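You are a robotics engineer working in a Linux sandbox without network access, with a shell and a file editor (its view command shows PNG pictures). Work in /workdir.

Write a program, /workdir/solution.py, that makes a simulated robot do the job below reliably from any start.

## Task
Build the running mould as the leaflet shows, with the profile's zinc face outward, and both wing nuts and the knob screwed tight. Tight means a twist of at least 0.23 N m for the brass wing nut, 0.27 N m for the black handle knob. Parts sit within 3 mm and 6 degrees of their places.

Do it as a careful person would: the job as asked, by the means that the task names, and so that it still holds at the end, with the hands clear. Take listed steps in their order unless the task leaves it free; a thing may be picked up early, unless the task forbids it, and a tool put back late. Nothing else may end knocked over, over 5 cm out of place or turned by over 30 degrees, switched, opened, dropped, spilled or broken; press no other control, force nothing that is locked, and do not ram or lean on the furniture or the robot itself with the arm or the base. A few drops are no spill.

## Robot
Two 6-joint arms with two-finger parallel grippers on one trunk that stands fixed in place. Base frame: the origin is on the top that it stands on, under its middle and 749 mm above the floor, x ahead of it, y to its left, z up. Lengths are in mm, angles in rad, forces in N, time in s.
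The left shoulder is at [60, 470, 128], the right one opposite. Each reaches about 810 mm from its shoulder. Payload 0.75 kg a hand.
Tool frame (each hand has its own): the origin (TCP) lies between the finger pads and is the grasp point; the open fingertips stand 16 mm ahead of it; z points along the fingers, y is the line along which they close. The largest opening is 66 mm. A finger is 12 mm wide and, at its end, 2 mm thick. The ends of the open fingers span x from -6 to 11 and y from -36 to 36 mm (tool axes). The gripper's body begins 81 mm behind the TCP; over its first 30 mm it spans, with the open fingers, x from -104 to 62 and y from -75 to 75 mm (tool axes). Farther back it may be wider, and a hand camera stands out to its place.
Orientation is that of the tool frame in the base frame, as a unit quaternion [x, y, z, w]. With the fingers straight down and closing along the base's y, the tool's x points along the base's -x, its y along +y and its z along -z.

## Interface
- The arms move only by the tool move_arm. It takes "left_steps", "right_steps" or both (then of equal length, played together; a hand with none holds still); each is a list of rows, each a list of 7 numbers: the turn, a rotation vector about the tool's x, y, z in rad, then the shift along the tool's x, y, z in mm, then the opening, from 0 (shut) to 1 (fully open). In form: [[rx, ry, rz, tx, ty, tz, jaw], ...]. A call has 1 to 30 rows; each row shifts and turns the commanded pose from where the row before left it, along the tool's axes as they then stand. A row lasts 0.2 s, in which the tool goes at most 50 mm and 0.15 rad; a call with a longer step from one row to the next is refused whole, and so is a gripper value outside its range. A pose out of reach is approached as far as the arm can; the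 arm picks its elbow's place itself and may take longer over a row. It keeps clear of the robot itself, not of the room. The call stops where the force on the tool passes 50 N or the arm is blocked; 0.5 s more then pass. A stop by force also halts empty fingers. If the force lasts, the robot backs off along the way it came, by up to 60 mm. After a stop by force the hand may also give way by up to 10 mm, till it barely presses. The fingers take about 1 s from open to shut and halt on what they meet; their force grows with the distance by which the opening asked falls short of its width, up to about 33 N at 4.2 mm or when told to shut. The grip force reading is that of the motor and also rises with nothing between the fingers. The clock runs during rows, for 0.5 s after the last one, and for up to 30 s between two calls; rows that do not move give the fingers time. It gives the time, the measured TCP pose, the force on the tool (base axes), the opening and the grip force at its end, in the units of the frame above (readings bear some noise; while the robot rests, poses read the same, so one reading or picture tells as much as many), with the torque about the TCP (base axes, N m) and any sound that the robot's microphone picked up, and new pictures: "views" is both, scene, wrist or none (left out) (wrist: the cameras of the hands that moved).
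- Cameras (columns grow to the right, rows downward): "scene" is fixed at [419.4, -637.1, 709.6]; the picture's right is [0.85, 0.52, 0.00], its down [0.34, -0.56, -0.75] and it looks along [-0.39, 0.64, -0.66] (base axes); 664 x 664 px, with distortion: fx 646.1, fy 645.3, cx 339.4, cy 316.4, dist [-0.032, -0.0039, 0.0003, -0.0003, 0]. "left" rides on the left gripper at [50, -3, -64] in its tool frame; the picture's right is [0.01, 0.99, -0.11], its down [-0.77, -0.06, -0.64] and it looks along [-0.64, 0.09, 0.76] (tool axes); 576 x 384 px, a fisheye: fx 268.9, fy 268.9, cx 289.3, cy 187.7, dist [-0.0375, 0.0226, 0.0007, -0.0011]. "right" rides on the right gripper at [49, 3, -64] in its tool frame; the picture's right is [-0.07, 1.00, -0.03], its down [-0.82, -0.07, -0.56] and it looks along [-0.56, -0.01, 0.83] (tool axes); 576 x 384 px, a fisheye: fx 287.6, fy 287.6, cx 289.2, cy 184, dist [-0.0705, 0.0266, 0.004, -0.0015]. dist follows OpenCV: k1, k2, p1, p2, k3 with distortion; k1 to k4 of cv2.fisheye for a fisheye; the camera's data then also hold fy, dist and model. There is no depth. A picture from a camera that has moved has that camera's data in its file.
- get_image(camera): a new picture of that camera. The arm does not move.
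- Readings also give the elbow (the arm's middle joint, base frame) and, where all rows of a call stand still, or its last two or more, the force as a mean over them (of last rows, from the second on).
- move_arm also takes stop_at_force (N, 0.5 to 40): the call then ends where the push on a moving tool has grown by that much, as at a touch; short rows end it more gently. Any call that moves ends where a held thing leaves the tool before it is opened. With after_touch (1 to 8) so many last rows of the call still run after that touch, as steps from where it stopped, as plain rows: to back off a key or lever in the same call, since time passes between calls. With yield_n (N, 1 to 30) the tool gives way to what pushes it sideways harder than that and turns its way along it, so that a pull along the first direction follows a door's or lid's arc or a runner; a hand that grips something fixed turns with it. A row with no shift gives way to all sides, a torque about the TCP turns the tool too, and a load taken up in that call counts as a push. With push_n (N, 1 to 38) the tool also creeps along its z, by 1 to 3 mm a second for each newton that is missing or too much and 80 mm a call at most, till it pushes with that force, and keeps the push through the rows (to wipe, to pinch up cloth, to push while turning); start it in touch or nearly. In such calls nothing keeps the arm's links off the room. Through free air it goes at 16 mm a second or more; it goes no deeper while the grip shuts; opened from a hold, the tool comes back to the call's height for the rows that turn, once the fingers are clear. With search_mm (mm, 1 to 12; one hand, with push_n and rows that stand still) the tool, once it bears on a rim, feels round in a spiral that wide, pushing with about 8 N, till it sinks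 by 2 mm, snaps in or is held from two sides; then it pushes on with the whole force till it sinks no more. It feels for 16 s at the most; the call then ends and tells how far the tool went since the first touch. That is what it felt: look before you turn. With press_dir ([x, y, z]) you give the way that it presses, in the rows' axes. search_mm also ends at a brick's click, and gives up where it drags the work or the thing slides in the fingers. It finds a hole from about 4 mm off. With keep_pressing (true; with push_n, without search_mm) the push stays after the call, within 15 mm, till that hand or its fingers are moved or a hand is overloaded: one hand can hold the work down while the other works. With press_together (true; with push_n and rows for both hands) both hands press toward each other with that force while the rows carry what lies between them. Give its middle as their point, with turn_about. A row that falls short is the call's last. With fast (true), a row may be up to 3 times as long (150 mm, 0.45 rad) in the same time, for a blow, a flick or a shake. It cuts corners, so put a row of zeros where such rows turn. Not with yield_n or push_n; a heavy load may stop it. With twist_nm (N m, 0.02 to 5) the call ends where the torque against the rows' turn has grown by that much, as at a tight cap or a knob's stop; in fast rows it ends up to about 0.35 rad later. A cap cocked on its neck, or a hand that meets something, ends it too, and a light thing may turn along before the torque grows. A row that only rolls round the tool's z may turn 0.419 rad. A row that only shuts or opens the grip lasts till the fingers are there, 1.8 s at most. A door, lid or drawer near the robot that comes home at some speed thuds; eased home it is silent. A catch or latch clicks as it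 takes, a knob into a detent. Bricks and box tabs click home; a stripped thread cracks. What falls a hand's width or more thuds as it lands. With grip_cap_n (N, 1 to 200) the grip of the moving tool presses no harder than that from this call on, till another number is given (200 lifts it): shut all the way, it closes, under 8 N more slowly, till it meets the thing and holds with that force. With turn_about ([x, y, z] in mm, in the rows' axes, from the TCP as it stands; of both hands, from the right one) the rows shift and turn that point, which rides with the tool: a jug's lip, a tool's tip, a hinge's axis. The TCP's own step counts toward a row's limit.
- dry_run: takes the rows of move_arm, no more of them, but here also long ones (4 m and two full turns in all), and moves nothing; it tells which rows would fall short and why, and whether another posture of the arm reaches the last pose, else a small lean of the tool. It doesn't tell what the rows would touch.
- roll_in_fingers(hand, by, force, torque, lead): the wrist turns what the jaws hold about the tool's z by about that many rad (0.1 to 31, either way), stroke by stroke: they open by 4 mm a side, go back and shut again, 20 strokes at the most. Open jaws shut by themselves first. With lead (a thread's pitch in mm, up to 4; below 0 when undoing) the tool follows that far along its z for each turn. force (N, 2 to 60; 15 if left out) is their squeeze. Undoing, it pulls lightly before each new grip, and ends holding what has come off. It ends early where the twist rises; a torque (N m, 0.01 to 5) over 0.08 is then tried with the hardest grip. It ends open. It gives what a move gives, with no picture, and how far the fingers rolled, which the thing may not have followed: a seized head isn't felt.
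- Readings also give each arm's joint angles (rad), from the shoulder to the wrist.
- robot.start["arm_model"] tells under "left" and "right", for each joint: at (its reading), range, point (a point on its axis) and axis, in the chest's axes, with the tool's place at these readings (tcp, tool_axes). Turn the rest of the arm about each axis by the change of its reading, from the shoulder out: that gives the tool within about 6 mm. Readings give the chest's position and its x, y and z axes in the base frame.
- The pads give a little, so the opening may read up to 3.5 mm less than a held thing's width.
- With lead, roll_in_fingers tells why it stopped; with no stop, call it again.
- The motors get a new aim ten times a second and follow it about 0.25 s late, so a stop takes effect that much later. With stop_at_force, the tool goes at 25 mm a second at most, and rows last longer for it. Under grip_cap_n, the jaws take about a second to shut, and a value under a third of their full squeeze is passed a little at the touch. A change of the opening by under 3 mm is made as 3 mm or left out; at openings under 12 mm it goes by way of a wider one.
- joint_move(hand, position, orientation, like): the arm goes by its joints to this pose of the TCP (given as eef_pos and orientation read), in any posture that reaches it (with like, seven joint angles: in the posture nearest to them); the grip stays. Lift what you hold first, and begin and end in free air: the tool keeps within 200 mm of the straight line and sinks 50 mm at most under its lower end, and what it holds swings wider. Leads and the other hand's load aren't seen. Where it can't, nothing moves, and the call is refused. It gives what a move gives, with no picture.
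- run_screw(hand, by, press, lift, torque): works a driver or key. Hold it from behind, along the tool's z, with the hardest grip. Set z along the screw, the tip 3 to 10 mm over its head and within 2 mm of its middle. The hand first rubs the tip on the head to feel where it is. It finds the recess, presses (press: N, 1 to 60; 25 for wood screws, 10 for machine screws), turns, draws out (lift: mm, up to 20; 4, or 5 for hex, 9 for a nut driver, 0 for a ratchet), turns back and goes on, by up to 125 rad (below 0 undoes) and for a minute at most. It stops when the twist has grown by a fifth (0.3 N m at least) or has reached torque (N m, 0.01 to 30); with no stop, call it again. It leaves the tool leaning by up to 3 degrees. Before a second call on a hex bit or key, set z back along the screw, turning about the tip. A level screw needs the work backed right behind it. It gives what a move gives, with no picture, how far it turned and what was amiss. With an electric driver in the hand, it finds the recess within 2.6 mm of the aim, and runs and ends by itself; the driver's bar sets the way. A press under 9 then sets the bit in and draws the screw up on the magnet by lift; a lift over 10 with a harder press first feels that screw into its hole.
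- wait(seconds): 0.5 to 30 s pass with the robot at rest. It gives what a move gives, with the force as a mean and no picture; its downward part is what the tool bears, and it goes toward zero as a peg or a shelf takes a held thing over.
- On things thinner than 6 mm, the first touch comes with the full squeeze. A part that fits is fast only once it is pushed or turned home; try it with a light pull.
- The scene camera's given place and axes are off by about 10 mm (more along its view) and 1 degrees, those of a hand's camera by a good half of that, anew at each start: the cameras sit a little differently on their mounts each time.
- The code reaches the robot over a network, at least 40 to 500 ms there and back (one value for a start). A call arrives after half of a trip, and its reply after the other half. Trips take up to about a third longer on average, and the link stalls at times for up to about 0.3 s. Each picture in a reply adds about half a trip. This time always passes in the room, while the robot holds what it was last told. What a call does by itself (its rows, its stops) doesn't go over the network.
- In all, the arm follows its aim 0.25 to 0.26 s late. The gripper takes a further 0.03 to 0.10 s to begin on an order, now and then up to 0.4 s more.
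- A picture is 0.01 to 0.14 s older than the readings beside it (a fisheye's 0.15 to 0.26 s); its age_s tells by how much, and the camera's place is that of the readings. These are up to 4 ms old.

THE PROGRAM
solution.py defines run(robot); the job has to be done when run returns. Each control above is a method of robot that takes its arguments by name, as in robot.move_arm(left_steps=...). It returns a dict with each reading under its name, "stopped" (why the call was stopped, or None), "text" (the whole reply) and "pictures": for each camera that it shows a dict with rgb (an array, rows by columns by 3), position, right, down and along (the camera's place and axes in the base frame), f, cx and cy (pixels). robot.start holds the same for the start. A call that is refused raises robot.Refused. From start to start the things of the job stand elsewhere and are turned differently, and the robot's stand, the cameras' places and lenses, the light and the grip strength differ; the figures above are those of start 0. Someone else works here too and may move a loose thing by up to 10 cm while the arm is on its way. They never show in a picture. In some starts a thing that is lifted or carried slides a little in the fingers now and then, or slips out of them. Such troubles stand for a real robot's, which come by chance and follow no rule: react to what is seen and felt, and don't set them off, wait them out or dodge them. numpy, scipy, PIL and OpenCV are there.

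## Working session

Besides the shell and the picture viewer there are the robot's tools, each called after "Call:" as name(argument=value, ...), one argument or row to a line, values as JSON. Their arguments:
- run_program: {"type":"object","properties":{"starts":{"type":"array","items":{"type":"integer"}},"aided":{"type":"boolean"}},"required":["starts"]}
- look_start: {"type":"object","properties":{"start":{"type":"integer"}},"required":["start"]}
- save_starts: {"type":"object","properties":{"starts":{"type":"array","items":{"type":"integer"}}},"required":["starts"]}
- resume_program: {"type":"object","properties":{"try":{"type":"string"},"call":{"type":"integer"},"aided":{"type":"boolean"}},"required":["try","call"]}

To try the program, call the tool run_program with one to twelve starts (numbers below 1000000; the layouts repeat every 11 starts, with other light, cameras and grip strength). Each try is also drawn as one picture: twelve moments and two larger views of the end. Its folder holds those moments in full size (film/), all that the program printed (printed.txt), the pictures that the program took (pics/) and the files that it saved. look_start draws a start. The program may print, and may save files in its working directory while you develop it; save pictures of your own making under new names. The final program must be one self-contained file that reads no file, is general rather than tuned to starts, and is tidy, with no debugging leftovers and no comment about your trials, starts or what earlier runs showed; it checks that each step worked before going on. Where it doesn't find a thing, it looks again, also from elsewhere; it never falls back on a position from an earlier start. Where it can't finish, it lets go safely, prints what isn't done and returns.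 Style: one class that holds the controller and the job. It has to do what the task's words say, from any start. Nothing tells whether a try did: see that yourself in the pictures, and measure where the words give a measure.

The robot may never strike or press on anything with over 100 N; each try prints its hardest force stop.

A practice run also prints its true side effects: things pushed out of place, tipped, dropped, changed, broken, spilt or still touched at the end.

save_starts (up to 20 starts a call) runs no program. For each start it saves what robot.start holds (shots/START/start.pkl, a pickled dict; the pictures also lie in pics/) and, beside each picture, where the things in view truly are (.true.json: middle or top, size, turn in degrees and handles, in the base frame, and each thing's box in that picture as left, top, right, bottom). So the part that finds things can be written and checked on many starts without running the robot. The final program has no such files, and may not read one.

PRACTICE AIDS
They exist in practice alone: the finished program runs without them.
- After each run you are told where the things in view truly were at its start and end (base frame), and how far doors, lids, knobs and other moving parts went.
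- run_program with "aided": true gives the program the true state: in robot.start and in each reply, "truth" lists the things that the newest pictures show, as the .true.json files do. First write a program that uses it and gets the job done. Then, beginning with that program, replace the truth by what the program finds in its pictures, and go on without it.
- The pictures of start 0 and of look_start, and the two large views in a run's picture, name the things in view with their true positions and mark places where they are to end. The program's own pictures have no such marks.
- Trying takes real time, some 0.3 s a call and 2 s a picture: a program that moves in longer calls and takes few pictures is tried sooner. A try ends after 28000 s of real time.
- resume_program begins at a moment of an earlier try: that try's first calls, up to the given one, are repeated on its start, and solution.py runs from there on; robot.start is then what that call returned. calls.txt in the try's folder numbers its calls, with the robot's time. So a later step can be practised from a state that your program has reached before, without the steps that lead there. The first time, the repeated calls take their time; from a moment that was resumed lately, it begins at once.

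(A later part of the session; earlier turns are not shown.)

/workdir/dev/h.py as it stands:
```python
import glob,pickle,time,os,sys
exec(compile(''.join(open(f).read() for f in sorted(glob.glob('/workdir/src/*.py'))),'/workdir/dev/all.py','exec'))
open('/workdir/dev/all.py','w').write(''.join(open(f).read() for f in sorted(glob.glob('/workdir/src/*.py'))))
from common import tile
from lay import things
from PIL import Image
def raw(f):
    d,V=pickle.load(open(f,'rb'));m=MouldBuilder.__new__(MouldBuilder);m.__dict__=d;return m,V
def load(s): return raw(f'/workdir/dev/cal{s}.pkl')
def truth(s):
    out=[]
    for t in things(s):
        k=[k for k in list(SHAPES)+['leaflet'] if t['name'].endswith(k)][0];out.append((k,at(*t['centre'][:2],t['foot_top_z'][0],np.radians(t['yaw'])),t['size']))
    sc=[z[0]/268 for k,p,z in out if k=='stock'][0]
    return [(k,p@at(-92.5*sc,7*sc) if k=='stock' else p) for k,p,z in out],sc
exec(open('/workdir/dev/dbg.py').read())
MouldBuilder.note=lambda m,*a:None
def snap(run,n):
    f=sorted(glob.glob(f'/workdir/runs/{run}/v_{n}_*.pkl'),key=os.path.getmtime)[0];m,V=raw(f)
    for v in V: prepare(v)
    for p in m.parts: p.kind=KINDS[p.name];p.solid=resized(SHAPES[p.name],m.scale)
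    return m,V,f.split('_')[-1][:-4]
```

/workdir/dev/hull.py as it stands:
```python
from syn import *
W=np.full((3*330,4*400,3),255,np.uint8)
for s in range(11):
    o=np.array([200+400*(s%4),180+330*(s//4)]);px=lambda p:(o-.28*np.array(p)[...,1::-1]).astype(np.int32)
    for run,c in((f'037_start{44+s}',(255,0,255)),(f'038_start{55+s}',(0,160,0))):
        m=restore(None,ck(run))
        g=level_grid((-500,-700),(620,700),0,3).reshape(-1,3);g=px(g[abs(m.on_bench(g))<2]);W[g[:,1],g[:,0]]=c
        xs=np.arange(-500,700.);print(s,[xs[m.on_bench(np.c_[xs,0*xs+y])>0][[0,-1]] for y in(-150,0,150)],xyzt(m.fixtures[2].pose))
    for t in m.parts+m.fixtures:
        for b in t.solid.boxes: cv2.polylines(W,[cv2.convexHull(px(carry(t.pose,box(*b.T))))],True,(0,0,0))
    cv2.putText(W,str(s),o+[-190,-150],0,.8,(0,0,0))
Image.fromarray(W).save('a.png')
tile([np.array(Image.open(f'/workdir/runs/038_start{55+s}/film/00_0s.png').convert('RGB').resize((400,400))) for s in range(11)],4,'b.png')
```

```bash
cd /workdir && cat src/04_calib.py; grep -n "def leaflet_foot" -A32 src/03_edges.py
```

```text
# ---------------------------------------------------------------- calibration on the bench's grain

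# Postures of the right arm, mirrored for the left, that show its half of the bench and exercise every joint.
SURVEY = np.array([(0.99, 0.02, 1.54, -0.16, 1.74, -2.26), (1.11, -0.23, 1.88, -0.43, 1.78, -0.58),
                   (2.3, 0.05, 1.7, -0.95, 1.82, -0.89), (2.37, -0.16, 1.99, -0.44, 2.04, -1.14),
                   (2.39, -0.69, 2.19, -0.33, 1.19, 2.31), (1.44, -0.16, 1.78, 0.42, 2.0, 1.25),
                   (1.31, 0.45, 0.89, 0.56, 1.89, 1.82), (1.12, -0.04, 1.7, 0.59, 1.42, 2.57),
                   (0.83, -0.7, 2.2, 0.85, 1.47, 2.2), (0.93, -0.58, 1.92, 0.28, 1.49, 0.51)])
# Spread of an arm's errors: joint zeros, give under weight, the camera's seat, the shoulder's seat.
ERROR_SPREAD = np.array([[0.015] * 3 + [0.04] * 3, [0.002] * 6, [5] * 3 + [0.006] * 3, [3] * 3 + [0.005, 0.005, 1e-6]])


def marks_in_square(view, corner):
    """Strength, seeming place, angle and looks of each small mark that a view shows in a square of the bench."""
    grid = level_grid(corner, corner + 480, 0, 1)
    pixels = pixels_of(view, grid)
    grain = sample(blur(np.log(view.lens["rgb"].mean(2, dtype=np.float32) + 8), 0.7), pixels)
    grain -= blur(grain, 10)
    usable = cv2.erode(sample(view.mask, pixels) * (np.abs(grain) < 0.4), np.ones((13, 13)))
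    usable[view.T[2, 3] < 0.4 * norm(grid - view.T[:3, 3], axis=2)] = 0
    picture = np.clip(128 + 500 * grain, 0, 255).astype(np.uint8)
    marks, looks = cv2.SIFT_create(contrastThreshold=0.02).detectAndCompute(picture, np.pad(usable[30:-30, 30:-30], 30))
    return [(mark.response, (*(mark.pt + corner - 0.25), 0), np.radians(mark.angle), looks[i])
            for i, mark in enumerate(marks) if mark.size < 14]


def grain_marks(view):
    """Distinct marks in a view of the bench: where they seem to lie, their looks, and the rays to them."""
    marks = [mark for offset in product((450, 30), repeat=2) for mark in marks_in_square(view, view.T[:2, 3] - offset)]
    marks = sorted(marks, key=first, reverse=True)[:700]
    places, angles, looks = (np.array([mark[k] for mark in marks]) for k in (1, 2, 3))
    return Record(places=places, angles=angles, looks=looks, rays=unit(carry(inv(view.T), places.reshape(-1, 3))))


def shared_marks(a, b):
    """The rays of two views to the marks that both show, or None."""
    if min(len(a.places), len(b.places)) < 10:
        return None
    pairs = [(x.queryIdx, x.trainIdx) for x, y in cv2.BFMatcher().knnMatch(a.looks, b.looks, 2)
             if x.distance < 0.8 * y.distance]
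    i, j = np.array(pairs, int).reshape(-1, 2).T
    likely = (norm(a.places[i] - b.places[j], axis=1) < 110) & (np.abs(wrap(a.angles[i] - b.angles[j])) < 0.4)
    i, j = i[likely], j[likely]
    if len(i) < 8:
        return None
    agree = cv2.findHomography(a.places[i, :2], b.places[j, :2], cv2.RANSAC, 2)[1].ravel() > 0
    return (a.rays[i[agree][:80]], b.rays[j[agree][:80]]) if agree.sum() >= 8 else None


def landing(view, rays, bench):
    """Where rays meet the bench, how that changes with the camera's pose, and a pixel's size there."""
    rays = rays @ view.T[:3, :3].T
    length = (bench - view.T[2, 3]) / rays[:, 2]
    lever = rays * length[:, None]
    shift = np.dstack([np.tile(np.eye(2), (len(rays), 1, 1)), -rays[:, :2] / rays[:, 2:]])
    size = length / view.lens["f"] / np.abs(rays[:, 2])**0.5
    return view.T[:2, 3] + lever[:, :2], np.dstack([shift, np.cross(lever[:, None], shift)]), size


def joint_readings(arm, lens):
    return inverse(inv(arm.shoulder) @ camera_pose(lens) @ inv(arm.bracket))


def true_joints(errors, q, load=0.0):
    return q + errors[0] + errors[1] * weight_torque(q, load)


def true_camera(arm, errors, q):
    """The camera's pose at the joint readings q, and how it changes with each of the arm's errors."""
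    base = nudge(arm.shoulder, errors[3])
    tool, points, axes = skeleton(true_joints(errors, q))
    camera = tool @ nudge(arm.bracket, errors[2])
    joints = np.hstack([np.cross(axes, camera[:3, 3] - points), axes]).T
    shoulder = np.eye(6)
    shoulder[:3, 3:] = np.cross(np.eye(3), camera[:3, 3]).T
    return base @ camera, np.hstack([joints, joints * weight_torque(q), np.kron(np.eye(2), tool[:3, :3]), shoulder])


def add_rows(system, columns, rates, misses):
    """Adds weighted rows, rates @ step = misses, to the normal equations in system."""
    system[np.ix_(columns, np.r_[columns, -1])] += rates.T @ np.column_stack([rates, misses])


def adjust(arms, views):
    """Finds the arms' errors and the views' poses; returns the bench's height and the marks that lie on it."""
    grain = [grain_marks(view) for view in views]
    links = [(i, j, rays) for i in range(len(views)) for j in range(i) if (rays := shared_marks(grain[i], grain[j]))]
    count, bench = 6 * len(views) + 24 * len(arms) + 1, 0.0
    slots = {arm.name: 6 * len(views) + 24 * k + np.arange(24) for k, arm in enumerate(arms)}
    for doubt in (60, 30, 15, 8, 4, 2, 1, 0.6, 0.5, 0.5, 0.5):
        system, marks = np.zeros((count, count + 1)), [np.zeros((0, 2))]
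        for i, j, rays in links:
            (p, one, a), (q, two, b) = landing(views[i], rays[0], bench), landing(views[j], rays[1], bench)
            size = np.hypot(a, b)
            one[:, :, 2] -= (p - q) * ((a / size)**2 / (views[i].T[2, 3] - bench))[:, None]
            two[:, :, 2] += (p - q) * ((b / size)**2 / (views[j].T[2, 3] - bench))[:, None]
            off = norm(p - q, axis=1) / size
            weight = 1 / (1 + (off / (2 * doubt))**2) / max(0.35, doubt / 2) / size
            rates = np.dstack([one, -two, (two - one)[:, :, 2]]) * weight[:, None, None]
            add_rows(system, np.r_[6 * i:6 * i + 6, 6 * j:6 * j + 6, count - 1], rates.reshape(-1, 13),
                     ((q - p) * weight[:, None]).ravel())
            if np.median(off) < 1:
                marks.append(p[off < 1])
        for k, view in enumerate(views):
            camera, rates = true_camera(view.arm, view.arm.errors, joint_readings(view.arm, view.lens))
            trust = 1 / np.repeat([0.35, 0.001], 3)
            trust /= np.sqrt(1 + (norm(differ(camera, view.T) * trust) / (7 * doubt))**4)
            add_rows(system, np.r_[6 * k:6 * k + 6, slots[view.arm.name]],
                     np.hstack([np.eye(6), -rates]) * trust[:, None], differ(camera, view.T) * trust)
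        for arm in arms:
            add_rows(system, slots[arm.name], np.diag(1 / ERROR_SPREAD.ravel()), -(arm.errors / ERROR_SPREAD).ravel())
        add_rows(system, [count - 1], np.array([[0.1]]), [-0.1 * bench])
        step = np.linalg.solve(system[:, :-1], system[:, -1])
        bench += step[-1]
        for k, view in enumerate(views):
            view.T = nudge(view.T, step[6 * k:6 * k + 6])
        for arm in arms:
            arm.errors = arm.errors + step[slots[arm.name]].reshape(4, 6)
            arm.mount, arm.base = nudge(arm.bracket, arm.errors[2]), nudge(arm.shoulder, arm.errors[3])
    return bench, np.vstack(marks)


212:def leaflet_foot(views, bench):
213-    """Pose of the leaflet's lower edge: a strip of paper that is paler than the bench before and beside it."""
214-    grid = level_grid((-520, -640), (680, 640), bench, 5)
215-    total, weight = np.zeros(grid.shape[:2], np.float32), np.full(grid.shape[:2], 0.5, np.float32)
216-    for name in {view.arm.name for view in views}:
217-        own = [(view, pixels_of(view, grid)) for view in views if view.arm.name == name]
218-        seen = np.array([sample(view.mask, pixels) > 0 for view, pixels in own])
219-        blue = np.log([sample(cv2.dilate(tone(view)[..., 2], np.ones((3, 3))), pixels) + 5 for view, pixels in own])
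220-        total += ((blue - np.median(blue[seen & (norm(grid - (130, 0, 0), axis=2) < 200)])).clip(0) * seen).sum(0)
221-        weight += seen.sum(0)
222-    best, spread = [], level_grid((-280, -280), (281, 281), 0, 5)
223-    for yaw in np.radians(np.arange(0, 360, 2)):
224-        x, y, _ = np.moveaxis(carry(at(yaw=-yaw), spread), 2, 0)
225-        strip = (0 < y) & (y < 70)
226-        paper, before, beside = (correlate(total / weight, (area / area.sum()).astype(np.float32)) for area in (
227-            strip & (abs(x) < 205), (-40 < y) & (y < 0) & (abs(x) < 205), strip & (abs(abs(x) - 245) < 25)))
228-        away = grid - (130, 0, 0)
229-        facing = (unit(away) @ rot(2, yaw)[:, 1] > 0.5) & (norm(away, axis=2) < 520)
230-        score = (2 * paper - before - beside) * facing
231-        best.append((score.max(), *grid.reshape(-1, 3)[score.argmax()], yaw))
232-    return at(*max(best)[1:])
233-
234-
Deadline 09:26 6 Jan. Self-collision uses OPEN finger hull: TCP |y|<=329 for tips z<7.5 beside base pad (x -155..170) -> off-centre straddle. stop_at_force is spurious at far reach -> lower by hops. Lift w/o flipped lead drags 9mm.
Thread torque rises ~0.3-0.8 Nm/rad after seat. Troubles seen: start19 stock slid 10mm; start12 plate left fingers twice at end of lift (fell back in slot).
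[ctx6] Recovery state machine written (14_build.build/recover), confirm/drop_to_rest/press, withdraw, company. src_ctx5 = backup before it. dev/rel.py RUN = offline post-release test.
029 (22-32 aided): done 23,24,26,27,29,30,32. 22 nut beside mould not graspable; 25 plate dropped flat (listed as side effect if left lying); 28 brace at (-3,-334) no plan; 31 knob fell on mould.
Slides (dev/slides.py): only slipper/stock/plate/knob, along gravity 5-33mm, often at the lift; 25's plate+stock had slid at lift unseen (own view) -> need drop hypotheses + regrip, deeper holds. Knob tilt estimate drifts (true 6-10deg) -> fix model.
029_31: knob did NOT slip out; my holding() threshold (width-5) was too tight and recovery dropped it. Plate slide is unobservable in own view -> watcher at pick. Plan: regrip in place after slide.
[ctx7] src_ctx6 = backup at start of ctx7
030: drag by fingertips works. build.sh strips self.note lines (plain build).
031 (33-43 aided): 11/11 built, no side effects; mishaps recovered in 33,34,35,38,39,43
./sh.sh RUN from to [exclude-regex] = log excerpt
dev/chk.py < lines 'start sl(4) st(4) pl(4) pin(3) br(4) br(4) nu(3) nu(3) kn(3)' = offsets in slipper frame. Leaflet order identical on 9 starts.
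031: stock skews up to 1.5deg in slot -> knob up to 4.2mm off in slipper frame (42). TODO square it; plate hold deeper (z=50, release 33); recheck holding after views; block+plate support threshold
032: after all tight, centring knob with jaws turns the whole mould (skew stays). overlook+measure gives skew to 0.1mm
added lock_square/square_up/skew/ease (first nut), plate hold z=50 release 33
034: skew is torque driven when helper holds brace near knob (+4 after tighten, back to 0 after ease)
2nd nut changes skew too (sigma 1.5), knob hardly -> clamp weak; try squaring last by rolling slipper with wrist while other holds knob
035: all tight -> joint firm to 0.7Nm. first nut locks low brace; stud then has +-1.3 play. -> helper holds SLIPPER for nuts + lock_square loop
036: helper on slipper end -> skew <=1.0 x4; square_up works. Next: cut memory peak (eval may run 12 parallel in 4GB)
SIFT tiled -> peak 280MB; flock removed from log.py
[ctx8] src_ctx7 = backup at start of ctx8. 037 (44-54 aided): 10/11; 49 failed: plan_aside None for in-the-way part
dev/sim.py RUNS = offline planning sim from set_up ckpts (teleports). rehearsal now checks that in-the-way parts can be gripped
dev/syn.py 'range(a,b)' = planning sim on synthetic layouts (print only FAILs! ~20s each); why.py SEEDS draws them
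nut slants +-0.5, slipper tilts, mast balls tightened: synthetic 120/120 plan
038 (55-65 aided): 62 knob not tight/no room; 58 side effect 'slipper hangs over the edge'; 63 force stop 61N; 55 brace x3; 60 nut straddle x3
038_63: route via swung hand to (-401,-295,630) -> 61N stop (wall behind leaflet not modelled). 62: knob walked out of pads at 0.45Nm -> stop tighten earlier/regrip
TODO ctx8: room bounds box (x -310..490, open side +200, |y|<645); leaflet misfound in 63 (yaw 156); whole footprint on bench; tighten regrip; check retained tightness
55: fingertip friction drag slid off brace (moved 1-4mm only, pressed bench 34N) -> add off-centre grip. 60: nut straddle stopped 4.1mm short x3
```

```bash
cd /workdir && cat sim.py syn.py hull.py h.py dev/chk.py 2>/dev/null; ls runs | tail -30
```

```text
"""stdin: start, slipper xyz yaw, stock xyz yaw, plate xyz yaw, pin xyz, brace xyz yaw x2, nut xyz x2, knob xyz"""
from h import *
for line in sys.stdin:
    v=list(map(float,line.replace(',',' ').split()));s=int(v[0]);sc=truth(s%11)[1];v=v[1:];P=[]
    for n in (4,4,4,3,4,4,3,3,3): P.append(np.array(v[:n]));v=v[n:]
    sl,st,pl,pin,b1,b2,n1,n2,kn=P
    if b1[2]>b2[2]: b1,b2=b2,b1
    if n1[2]>n2[2]: n1,n2=n2,n1
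    d=n2-n1;yaw=np.degrees(np.arctan2(d[1],d[0]))-90;yaw=sl[3]+np.clip((yaw-sl[3]+180)%360-180,-.5,.5)
    T=at(*sl[:3],np.radians(yaw))@at(z=-60*sc);out=[]
    for nm,p,ideal,a in (('st',st,(92.5,-7,60.5),0),('pl',pl,(119.7,-12,57.5),0),('pin',pin,(0,0,63.85),0),('b1',b1,(82.5,-44,91),28.07),('b2',b2,(82.5,44,103),-28.07),('n1',n1,(0,-88,106.5),0),('n2',n2,(0,88,118.5),0),('kn',kn,(165,0,136.5),0)):
        o=carry(inv(T),p[:3])-sc*np.array(ideal);w=360 if nm in('st','pl') else 180
        out.append('%s %.1f'%(nm,norm(o))+('(%.1f,%.1f,%.1f)'%tuple(o) if norm(o)>1.8 else '')+('/%.0f°'%((p[3]-yaw-a+w/2)%w-w/2) if len(p)>3 else ''))
    print(s,*out)
031_start41
031_start42
031_start43
032_start42
033_start42
034_start42
035_start42
036_start42
037_start44
037_start45
037_start46
037_start47
037_start48
037_start49
037_start50
037_start51
037_start52
037_start53
037_start54
038_start55
038_start56
038_start57
038_start58
038_start59
038_start60
038_start61
038_start62
038_start63
038_start64
038_start65
```

```bash
cd /workdir && cp -r src src_ctx8; cd dev; cat sim.py syn.py hull.py h.py log.py dbg.py
```

```text
"""offline planning test: run build() with teleports from a set_up checkpoint"""
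from h import *
import re
def ck(run):
    n=[int(l.split()[0]) for l in open(f'/workdir/runs/{run}/log.txt') if 'checkpoint set_up' in l][0]
    return f'/workdir/runs/{run}/ck_{n}.pkl'
def show(pl,mark=''): return '%s%s:%s%.1f/%d'%(mark,pl.part.name[:3],pl.arm.name[0],pl.cost,round(np.degrees(np.arccos(-pl.grasp[2,2]))))
def meets(self,arm,q):
    T=forward(q);r=norm(T[:2,3]);u=unit(T[:2,3]);lean=-(T[:2,2]@u)
    radial=abs(T[:2,1]@u)
    if abs(T[1,3])<141+abs(T[1,1])*0 and -215<T[0,3]<110 and T[2,3]<-105 and abs(T[1,1])>.5: return True
    return r<(150+25*radial)-170*max(0,lean)
MouldBuilder.meets_base=meets
def simulate(m,jit=None):
    out=[]
    def take(pl): m.errand=pl;pl.home=pl.part.pose;out.append(show(pl))
    def put(arm,spot): m.errand.part.pose=spot@at(*RANDOM.normal(size=2),0,RANDOM.normal()*.01);out[-1]='*'+out[-1]
    def drag(pl): pl.part.pose=pl.seat;out.append(show(pl,'~'))
    def set_on(st):
        m.fetch(st);m.errand.part.pose=m.errand.seat@at(z=-st.release);return m.errand.part
    def screw(st,p):
        pl=m.plan_screwing(st,p)
        if not pl: raise RuntimeError('noscrew')
        out.append('(%s%.1f)'%(pl.arm.name[0],pl.cost))
    m.take,m.put_down,m.drag,m.set_on,m.screw,m.lock_square=take,put,drag,set_on,screw,screw
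    try:
        while len(m.mould)<=len(STEPS):
            m.advance()
            if len(m.mould)==1: out.append(str(xyzt(m.mould[0].pose)[[0,1,3]].round().astype(int)))
    except RuntimeError as e: out.append('FAIL '+str(e))
    return ' '.join(out)
if __name__=='__main__':
  for run in sys.argv[1:]:
    run=os.path.basename(run)
    m=restore(None,ck(run));m.errand=None;m.site=[]
    for a in m.arms: a.mishaps=[]
    t=time.time();r=simulate(m);s=int(run.split('start')[1]);print(s,s%11,'%.2f'%m.scale,'%.0fs'%(time.time()-t),r,flush=True)
"""synthetic layouts for the planning sim"""
from sim import *
A={'block':(83,200,92,25,27,13),'b1':(41,-322,182,65,20,9),'b2':(100,-236,184,50,18,11),'knob':(162,314,0,50,45,0),
   'n1':(172,68,88,40,45,22),'n2':(226,175,94,25,36,24),'slipper':(70,-133,94,33,22,11),'stock':(-73,202,98,45,33,13)}
B={'block':(222,-140,-82,70,27,14),'b1':(190,340,5,50,15,12),'b2':(133,264,6,50,18,11),'knob':(53,-291,0,50,35,0),
   'n1':(43,-95,-105,35,30,22),'n2':(28,-188,-84,55,30,28),'slipper':(167,155,-94,30,22,11),'stock':(240,-253,-90,60,33,25)}
def make(seed):
    R=np.random.default_rng(seed);s=44+R.integers(11);typ=B if s%11 in(2,4,10) else A
    m=restore(None,ck(f'037_start{s}'));m.errand=None;m.site=[]
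    for a in m.arms: a.mishaps=[]
    P={p.name:p for p in m.parts};P['b1'],P['b2']=m.named('brace');P['n1'],P['n2']=m.named('nut')
    rel={k:inv(P['block'].pose)@P[k].pose for k in('pin','plate')}
    if (rel['plate'][0,3]<0): rel={k:at(yaw=np.pi)@v for k,v in rel.items()}
    while True:
        for p in m.parts: p.pose=AWAY
        for k in('slipper','stock','block','b1','b2','n1','n2','knob'):
            for _ in range(200):
                x,y,a=np.array(typ[k][:3])+R.uniform(-1.75,1.75,3)*typ[k][3:];p=P[k]
                if typ is B and k in('stock','block') and R.random()<.2: a+=180
                p.pose=at(x,y,m.bench,np.radians(a))@(at(-92.5*m.scale,7*m.scale) if k=='stock' else at())
                c=np.hstack([carry(p.pose,p.solid.points[::3]),np.zeros((len(p.solid.points[::3]),1))])
                if m.room(c,[p])>(22 if k[0] in 'nk' else 15) and m.on_bench(c).min()>0 and abs(c[:,1]).max()<(400 if k=='knob' else 385): break
            else: break
            if k=='block':
                for q in rel: P[q].pose=p.pose@rel[q]
        else: return m
def plot(m,W,o,site=True):
    px=lambda p:(o-.5*np.array(p)[...,1::-1]).astype(np.int32)
    def dr(t,c):
        for b in t.solid.boxes: cv2.polylines(W,[cv2.convexHull(px(carry(t.pose,box(*b.T))))],True,c)
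    for t in m.parts+m.fixtures[:2]: dr(t,(0,0,0))
    for t in m.site: dr(t,(0,160,0))
    cv2.circle(W,px([0,0,0]),26,(0,0,255))
if __name__=='__main__':
    for seed in eval(sys.argv[1]):
        m=make(seed);t=time.time();r=simulate(m);print(seed,'%.2f'%m.scale,'%.0fs'%(time.time()-t),r,flush=True)
from syn import *
W=np.full((3*330,4*400,3),255,np.uint8)
for s in range(11):
    o=np.array([200+400*(s%4),180+330*(s//4)]);px=lambda p:(o-.28*np.array(p)[...,1::-1]).astype(np.int32)
    for run,c in((f'037_start{44+s}',(255,0,255)),(f'038_start{55+s}',(0,160,0))):
        m=restore(None,ck(run))
        g=level_grid((-500,-700),(620,700),0,3).reshape(-1,3);g=px(g[abs(m.on_bench(g))<2]);W[g[:,1],g[:,0]]=c
        xs=np.arange(-500,700.);print(s,[xs[m.on_bench(np.c_[xs,0*xs+y])>0][[0,-1]] for y in(-150,0,150)],xyzt(m.fixtures[2].pose))
    for t in m.parts+m.fixtures:
        for b in t.solid.boxes: cv2.polylines(W,[cv2.convexHull(px(carry(t.pose,box(*b.T))))],True,(0,0,0))
    cv2.putText(W,str(s),o+[-190,-150],0,.8,(0,0,0))
Image.fromarray(W).save('a.png')
tile([np.array(Image.open(f'/workdir/runs/038_start{55+s}/film/00_0s.png').convert('RGB').resize((400,400))) for s in range(11)],4,'b.png')
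import glob,pickle,time,os,sys
exec(compile(''.join(open(f).read() for f in sorted(glob.glob('/workdir/src/*.py'))),'/workdir/dev/all.py','exec'))
open('/workdir/dev/all.py','w').write(''.join(open(f).read() for f in sorted(glob.glob('/workdir/src/*.py'))))
from common import tile
from lay import things
from PIL import Image
def raw(f):
    d,V=pickle.load(open(f,'rb'));m=MouldBuilder.__new__(MouldBuilder);m.__dict__=d;return m,V
def load(s): return raw(f'/workdir/dev/cal{s}.pkl')
def truth(s):
    out=[]
    for t in things(s):
        k=[k for k in list(SHAPES)+['leaflet'] if t['name'].endswith(k)][0];out.append((k,at(*t['centre'][:2],t['foot_top_z'][0],np.radians(t['yaw'])),t['size']))
    sc=[z[0]/268 for k,p,z in out if k=='stock'][0]
    return [(k,p@at(-92.5*sc,7*sc) if k=='stock' else p) for k,p,z in out],sc
exec(open('/workdir/dev/dbg.py').read())
MouldBuilder.note=lambda m,*a:None
def snap(run,n):
    f=sorted(glob.glob(f'/workdir/runs/{run}/v_{n}_*.pkl'),key=os.path.getmtime)[0];m,V=raw(f)
    for v in V: prepare(v)
    for p in m.parts: p.kind=KINDS[p.name];p.solid=resized(SHAPES[p.name],m.scale)
    return m,V,f.split('_')[-1][:-4]
"""logging hooks for dev runs"""
def _fmt(x):
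    if isinstance(x,np.ndarray): return '['+' '.join('%.1f'%v for v in x.ravel())+']'
    return '%.2f'%x if isinstance(x,float) else str(x)
def _note(m,*a):
    print(' ',getattr(m.robot,'n',0),*map(_fmt,a),file=open('log.txt','a'))
    if a[0]=='MISHAP':
        import traceback;print(m.robot.n,traceback.format_exc(),file=open('err.txt','a'));ckpt(m,'mishap')
MouldBuilder.note=_note
_snapped=set()
def _snap(m,views,tag,show=None):
    n=getattr(m.robot,'n',0)
    if n in _snapped: return
    _snapped.add(n)
    _pk.dump((dict(m.__dict__,robot=None,views=None,reply={k:x for k,x in m.reply.items() if k!='pictures'}),[slim(v) for v in views]),open(f'v_{n}_{tag}.pkl','wb'))
_follow=MouldBuilder.follow
def _f(m,views,body,*a,**k):
    p=body.parts[0].pose
    if len(views)<5: _snap(m,views,body.parts[0].name)
    r=_follow(m,views,body,*a,**k)
    if len(views)<5: m.note('follow',body.parts[0].name,len(views),float(r),body.step*DEG)
    return r
MouldBuilder.follow=_f
hook('find',lambda m,r,p,*a:m.note('find',p[0].name,r,xyzt(p[0].pose)))
hook('drop_to_rest',lambda m,r,st,p,V:m.note('rest',r,len(V),m.offsets(st,p)))
hook('relocate',lambda m,r,p:m.note('relocated',p[0].name,xyzt(p[0].pose)))
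hook('calibrate',lambda m,r,V:m.note('bench',m.bench))
hook('take_stock',lambda m,r,V:m.note('scale',float(m.scale)))
hook('choose_site',lambda m,r:m.note('site',xyzt(r)))
hook('take',lambda m,r,pl:m.note('take',pl.part.name,r,pl.arm.name,'tilt',np.degrees(np.arccos(-pl.grasp[2,2])),pl.cost))
hook('post_watcher',lambda m,r,arm:m.note('watcher',r,(inv(m.tool(arm))@m.tool(m.other(arm))@m.other(arm).mount)[:3,3]))
hook('set_up',lambda m,r:ckpt(m,'set_up'))
hook('lay_slipper',lambda m,r:ckpt(m,'slipper'))
hook('insert',lambda m,r,st,pl:ckpt(m,'inserted '+st.name))
hook('mount',lambda m,r,st:ckpt(m,st.name))
hook('drag',lambda m,r,pl:m.note('drag',r,xyzt(pl.seat),xyzt(pl.part.pose),pl.grasp[:3,3]))
_screw=MouldBuilder.screw
def _s(m,*a): ckpt(m,'before screw');return _screw(m,*a)
MouldBuilder.screw=_s
_seen={}
def _truth(m,r,arm):
    for t in getattr(m.robot,'truth',None) or []:
        v=np.array(t['centre']+[t['tilt']]);L=_seen.setdefault(t['name'].split()[-1],[])
        if not any(abs(v-w).max()<4 for w in L[-(2 if t['name'][-3:] in('nut','ace') else 1)*2:]):
            L.append(v);m.note('TRUE',t['name'].split()[-1],t['centre'],'yaw',t['yaw'],'tilt',t['tilt'])
hook('look',_truth)
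"""development hooks: logging, overlays, checkpoints.  exec'd after the sources."""
import pickle as _pk, time as _time, os as _os
from PIL import Image as _Image
np.set_printoptions(precision=2, suppress=True, linewidth=200)
DEG=np.array([1,1,1,57.3,57.3,57.3])
def draw(v,parts,k=2,show=None):
    im=cv2.resize((255*(v.lens['rgb']/255)**.7*(.7+.3*v.mask[...,None])).astype(np.uint8),None,fx=k,fy=k,interpolation=cv2.INTER_CUBIC)
    for e in outlines([v],show or parts,parts):
        for p in ((e.pixels+.5)*k-.5).round().astype(int): im[p[1],p[0]]=(0,255,255)
    return im
def slim(v): return Record(**{k:x for k,x in vars(v).items() if k not in('tone','slope','edges','mask')})
class Spy:
    def __init__(s,r,n=0): s.r=r;s.n=n;s.Refused=r.Refused;s.start=r.start;s.truth=None
    def __getattr__(s,k):
        def f(**a):
            s.n+=1
            try: r=getattr(s.r,k)(**a)
            except s.Refused as e: print('   refused',s.n,k,str(e)[:200],file=open('log.txt','a'));raise
            s.truth=r.get('truth',s.truth)
            if r.get('stopped') and 'as much as was asked' not in r['stopped']: print('   !',s.n,k,r['stopped'][:200],file=open('log.txt','a'))
            extra=[l for l in r['text'].split('\n') if not l.startswith(('t:','left','right','chest','stopped','truth','stops so far'))]
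            if extra and k not in('get_image','dry_run'): print('   ?',s.n,k,' | '.join(extra)[:300],file=open('log.txt','a'))
            return r
        return f
def hook(name,after):
    f=getattr(MouldBuilder,name)
    def g(self,*a,**k):
        r=f(self,*a,**k);after(self,r,*a,**k);return r
    setattr(MouldBuilder,name,g)
def xyzt(T): return np.r_[T[:3,3],np.degrees(yaw_of(T))].round(1)
def ckpt(m,tag):
    d=dict(m.__dict__,robot=None,views=None);_pk.dump((d,m.robot.n),open(f'ck_{m.robot.n}.pkl','wb'));m.note('== checkpoint',tag,'t',m.reply['t'],'cpu %.0f'%_time.process_time())
def restore(robot,f):
    d,n=_pk.load(open(f,'rb'));m=MouldBuilder.__new__(MouldBuilder);m.__dict__=d;m.robot=Spy(robot,n) if robot else None
    m.__dict__.setdefault('held_off',{})
    for p in m.parts: p.kind=KINDS[p.name];p.solid=resized(SHAPES[p.name],m.scale)
    return m
```

```bash
cd /workdir/dev && timeout 500 python3 hull.py
```

```text
0 [array([-210.,  299.]), array([-235.,  289.]), array([-260.,  280.])] [-170.  -180.    -8.6   90. ]
0 [array([-206.,  284.]), array([-247.,  279.]), array([-277.,  273.])] [-170. -180.   -9.   90.]
1 [array([-345.,  272.]), array([-359.,  282.]), array([-313.,  291.])] [-115.   140.    -5.2   96. ]
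1 [array([-235.,  275.]), array([-227.,  289.]), array([-196.,  302.])] [-115.   130.    -5.3   96. ]
2 [array([-55., 418.]), array([-44., 402.]), array([-33., 383.])] [390.    0.   -2.2 -98. ]
2 [array([-169.,  431.]), array([-176.,  425.]), array([-182.,  415.])] [ 390.    10.    -1.6 -100. ]
3 [array([-197.,  315.]), array([-193.,  308.]), array([-190.,  298.])] [-170.   -40.    -2.1   96. ]
3 [array([-186.,  320.]), array([-167.,  310.]), array([-140.,  301.])] [-170.   -40.    -1.7   96. ]
4 [array([-104.,  491.]), array([-96., 521.]), array([-88., 502.])] [365.  220.   -2.2 -98. ]
4 [array([-151.,  486.]), array([-161.,  487.]), array([-172.,  482.])] [365.  225.   -1.9 -98. ]
5 [array([-249.,  280.]), array([-240.,  278.]), array([-230.,  277.])] [-130.    20.    -4.2   90. ]
5 [array([-174.,  286.]), array([-176.,  283.]), array([-178.,  280.])] [-130.    35.    -4.6   90. ]
6 [array([-215.,  273.]), array([-206.,  276.]), array([-197.,  276.])] [-190.    10.    -4.7   86. ]
6 [array([-244.,  275.]), array([-220.,  284.]), array([-196.,  291.])] [-190.    20.    -4.6   86. ]
7 [array([-215.,  299.]), array([-212.,  294.]), array([-209.,  283.])] [-100.   -10.    -5.4   92. ]
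7 [array([-222.,  305.]), array([-223.,  295.]), array([-224.,  285.])] [-100.   -10.    -5.5   92. ]
8 [array([-189.,  277.]), array([-191.,  262.]), array([-183.,  246.])] [-185.    15.    -3.5  102. ]
8 [array([-163.,  285.]), array([-161.,  270.]), array([-152.,  255.])] [-320.   -75.    -3.6  156. ]
9 [array([-258.,  297.]), array([-255.,  281.]), array([-251.,  265.])] [-150.  -150.    -0.9   88. ]
9 [array([-267.,  293.]), array([-285.,  280.]), array([-285.,  265.])] [-150.  -145.    -0.9   88. ]
10 [array([-123.,  360.]), array([-111.,  367.]), array([-98., 374.])] [350.   25.   -0.4 -78. ]
10 [array([-111.,  412.]), array([-105.,  404.]), array([-100.,  396.])] [355.   15.   -0.6 -78. ]
```

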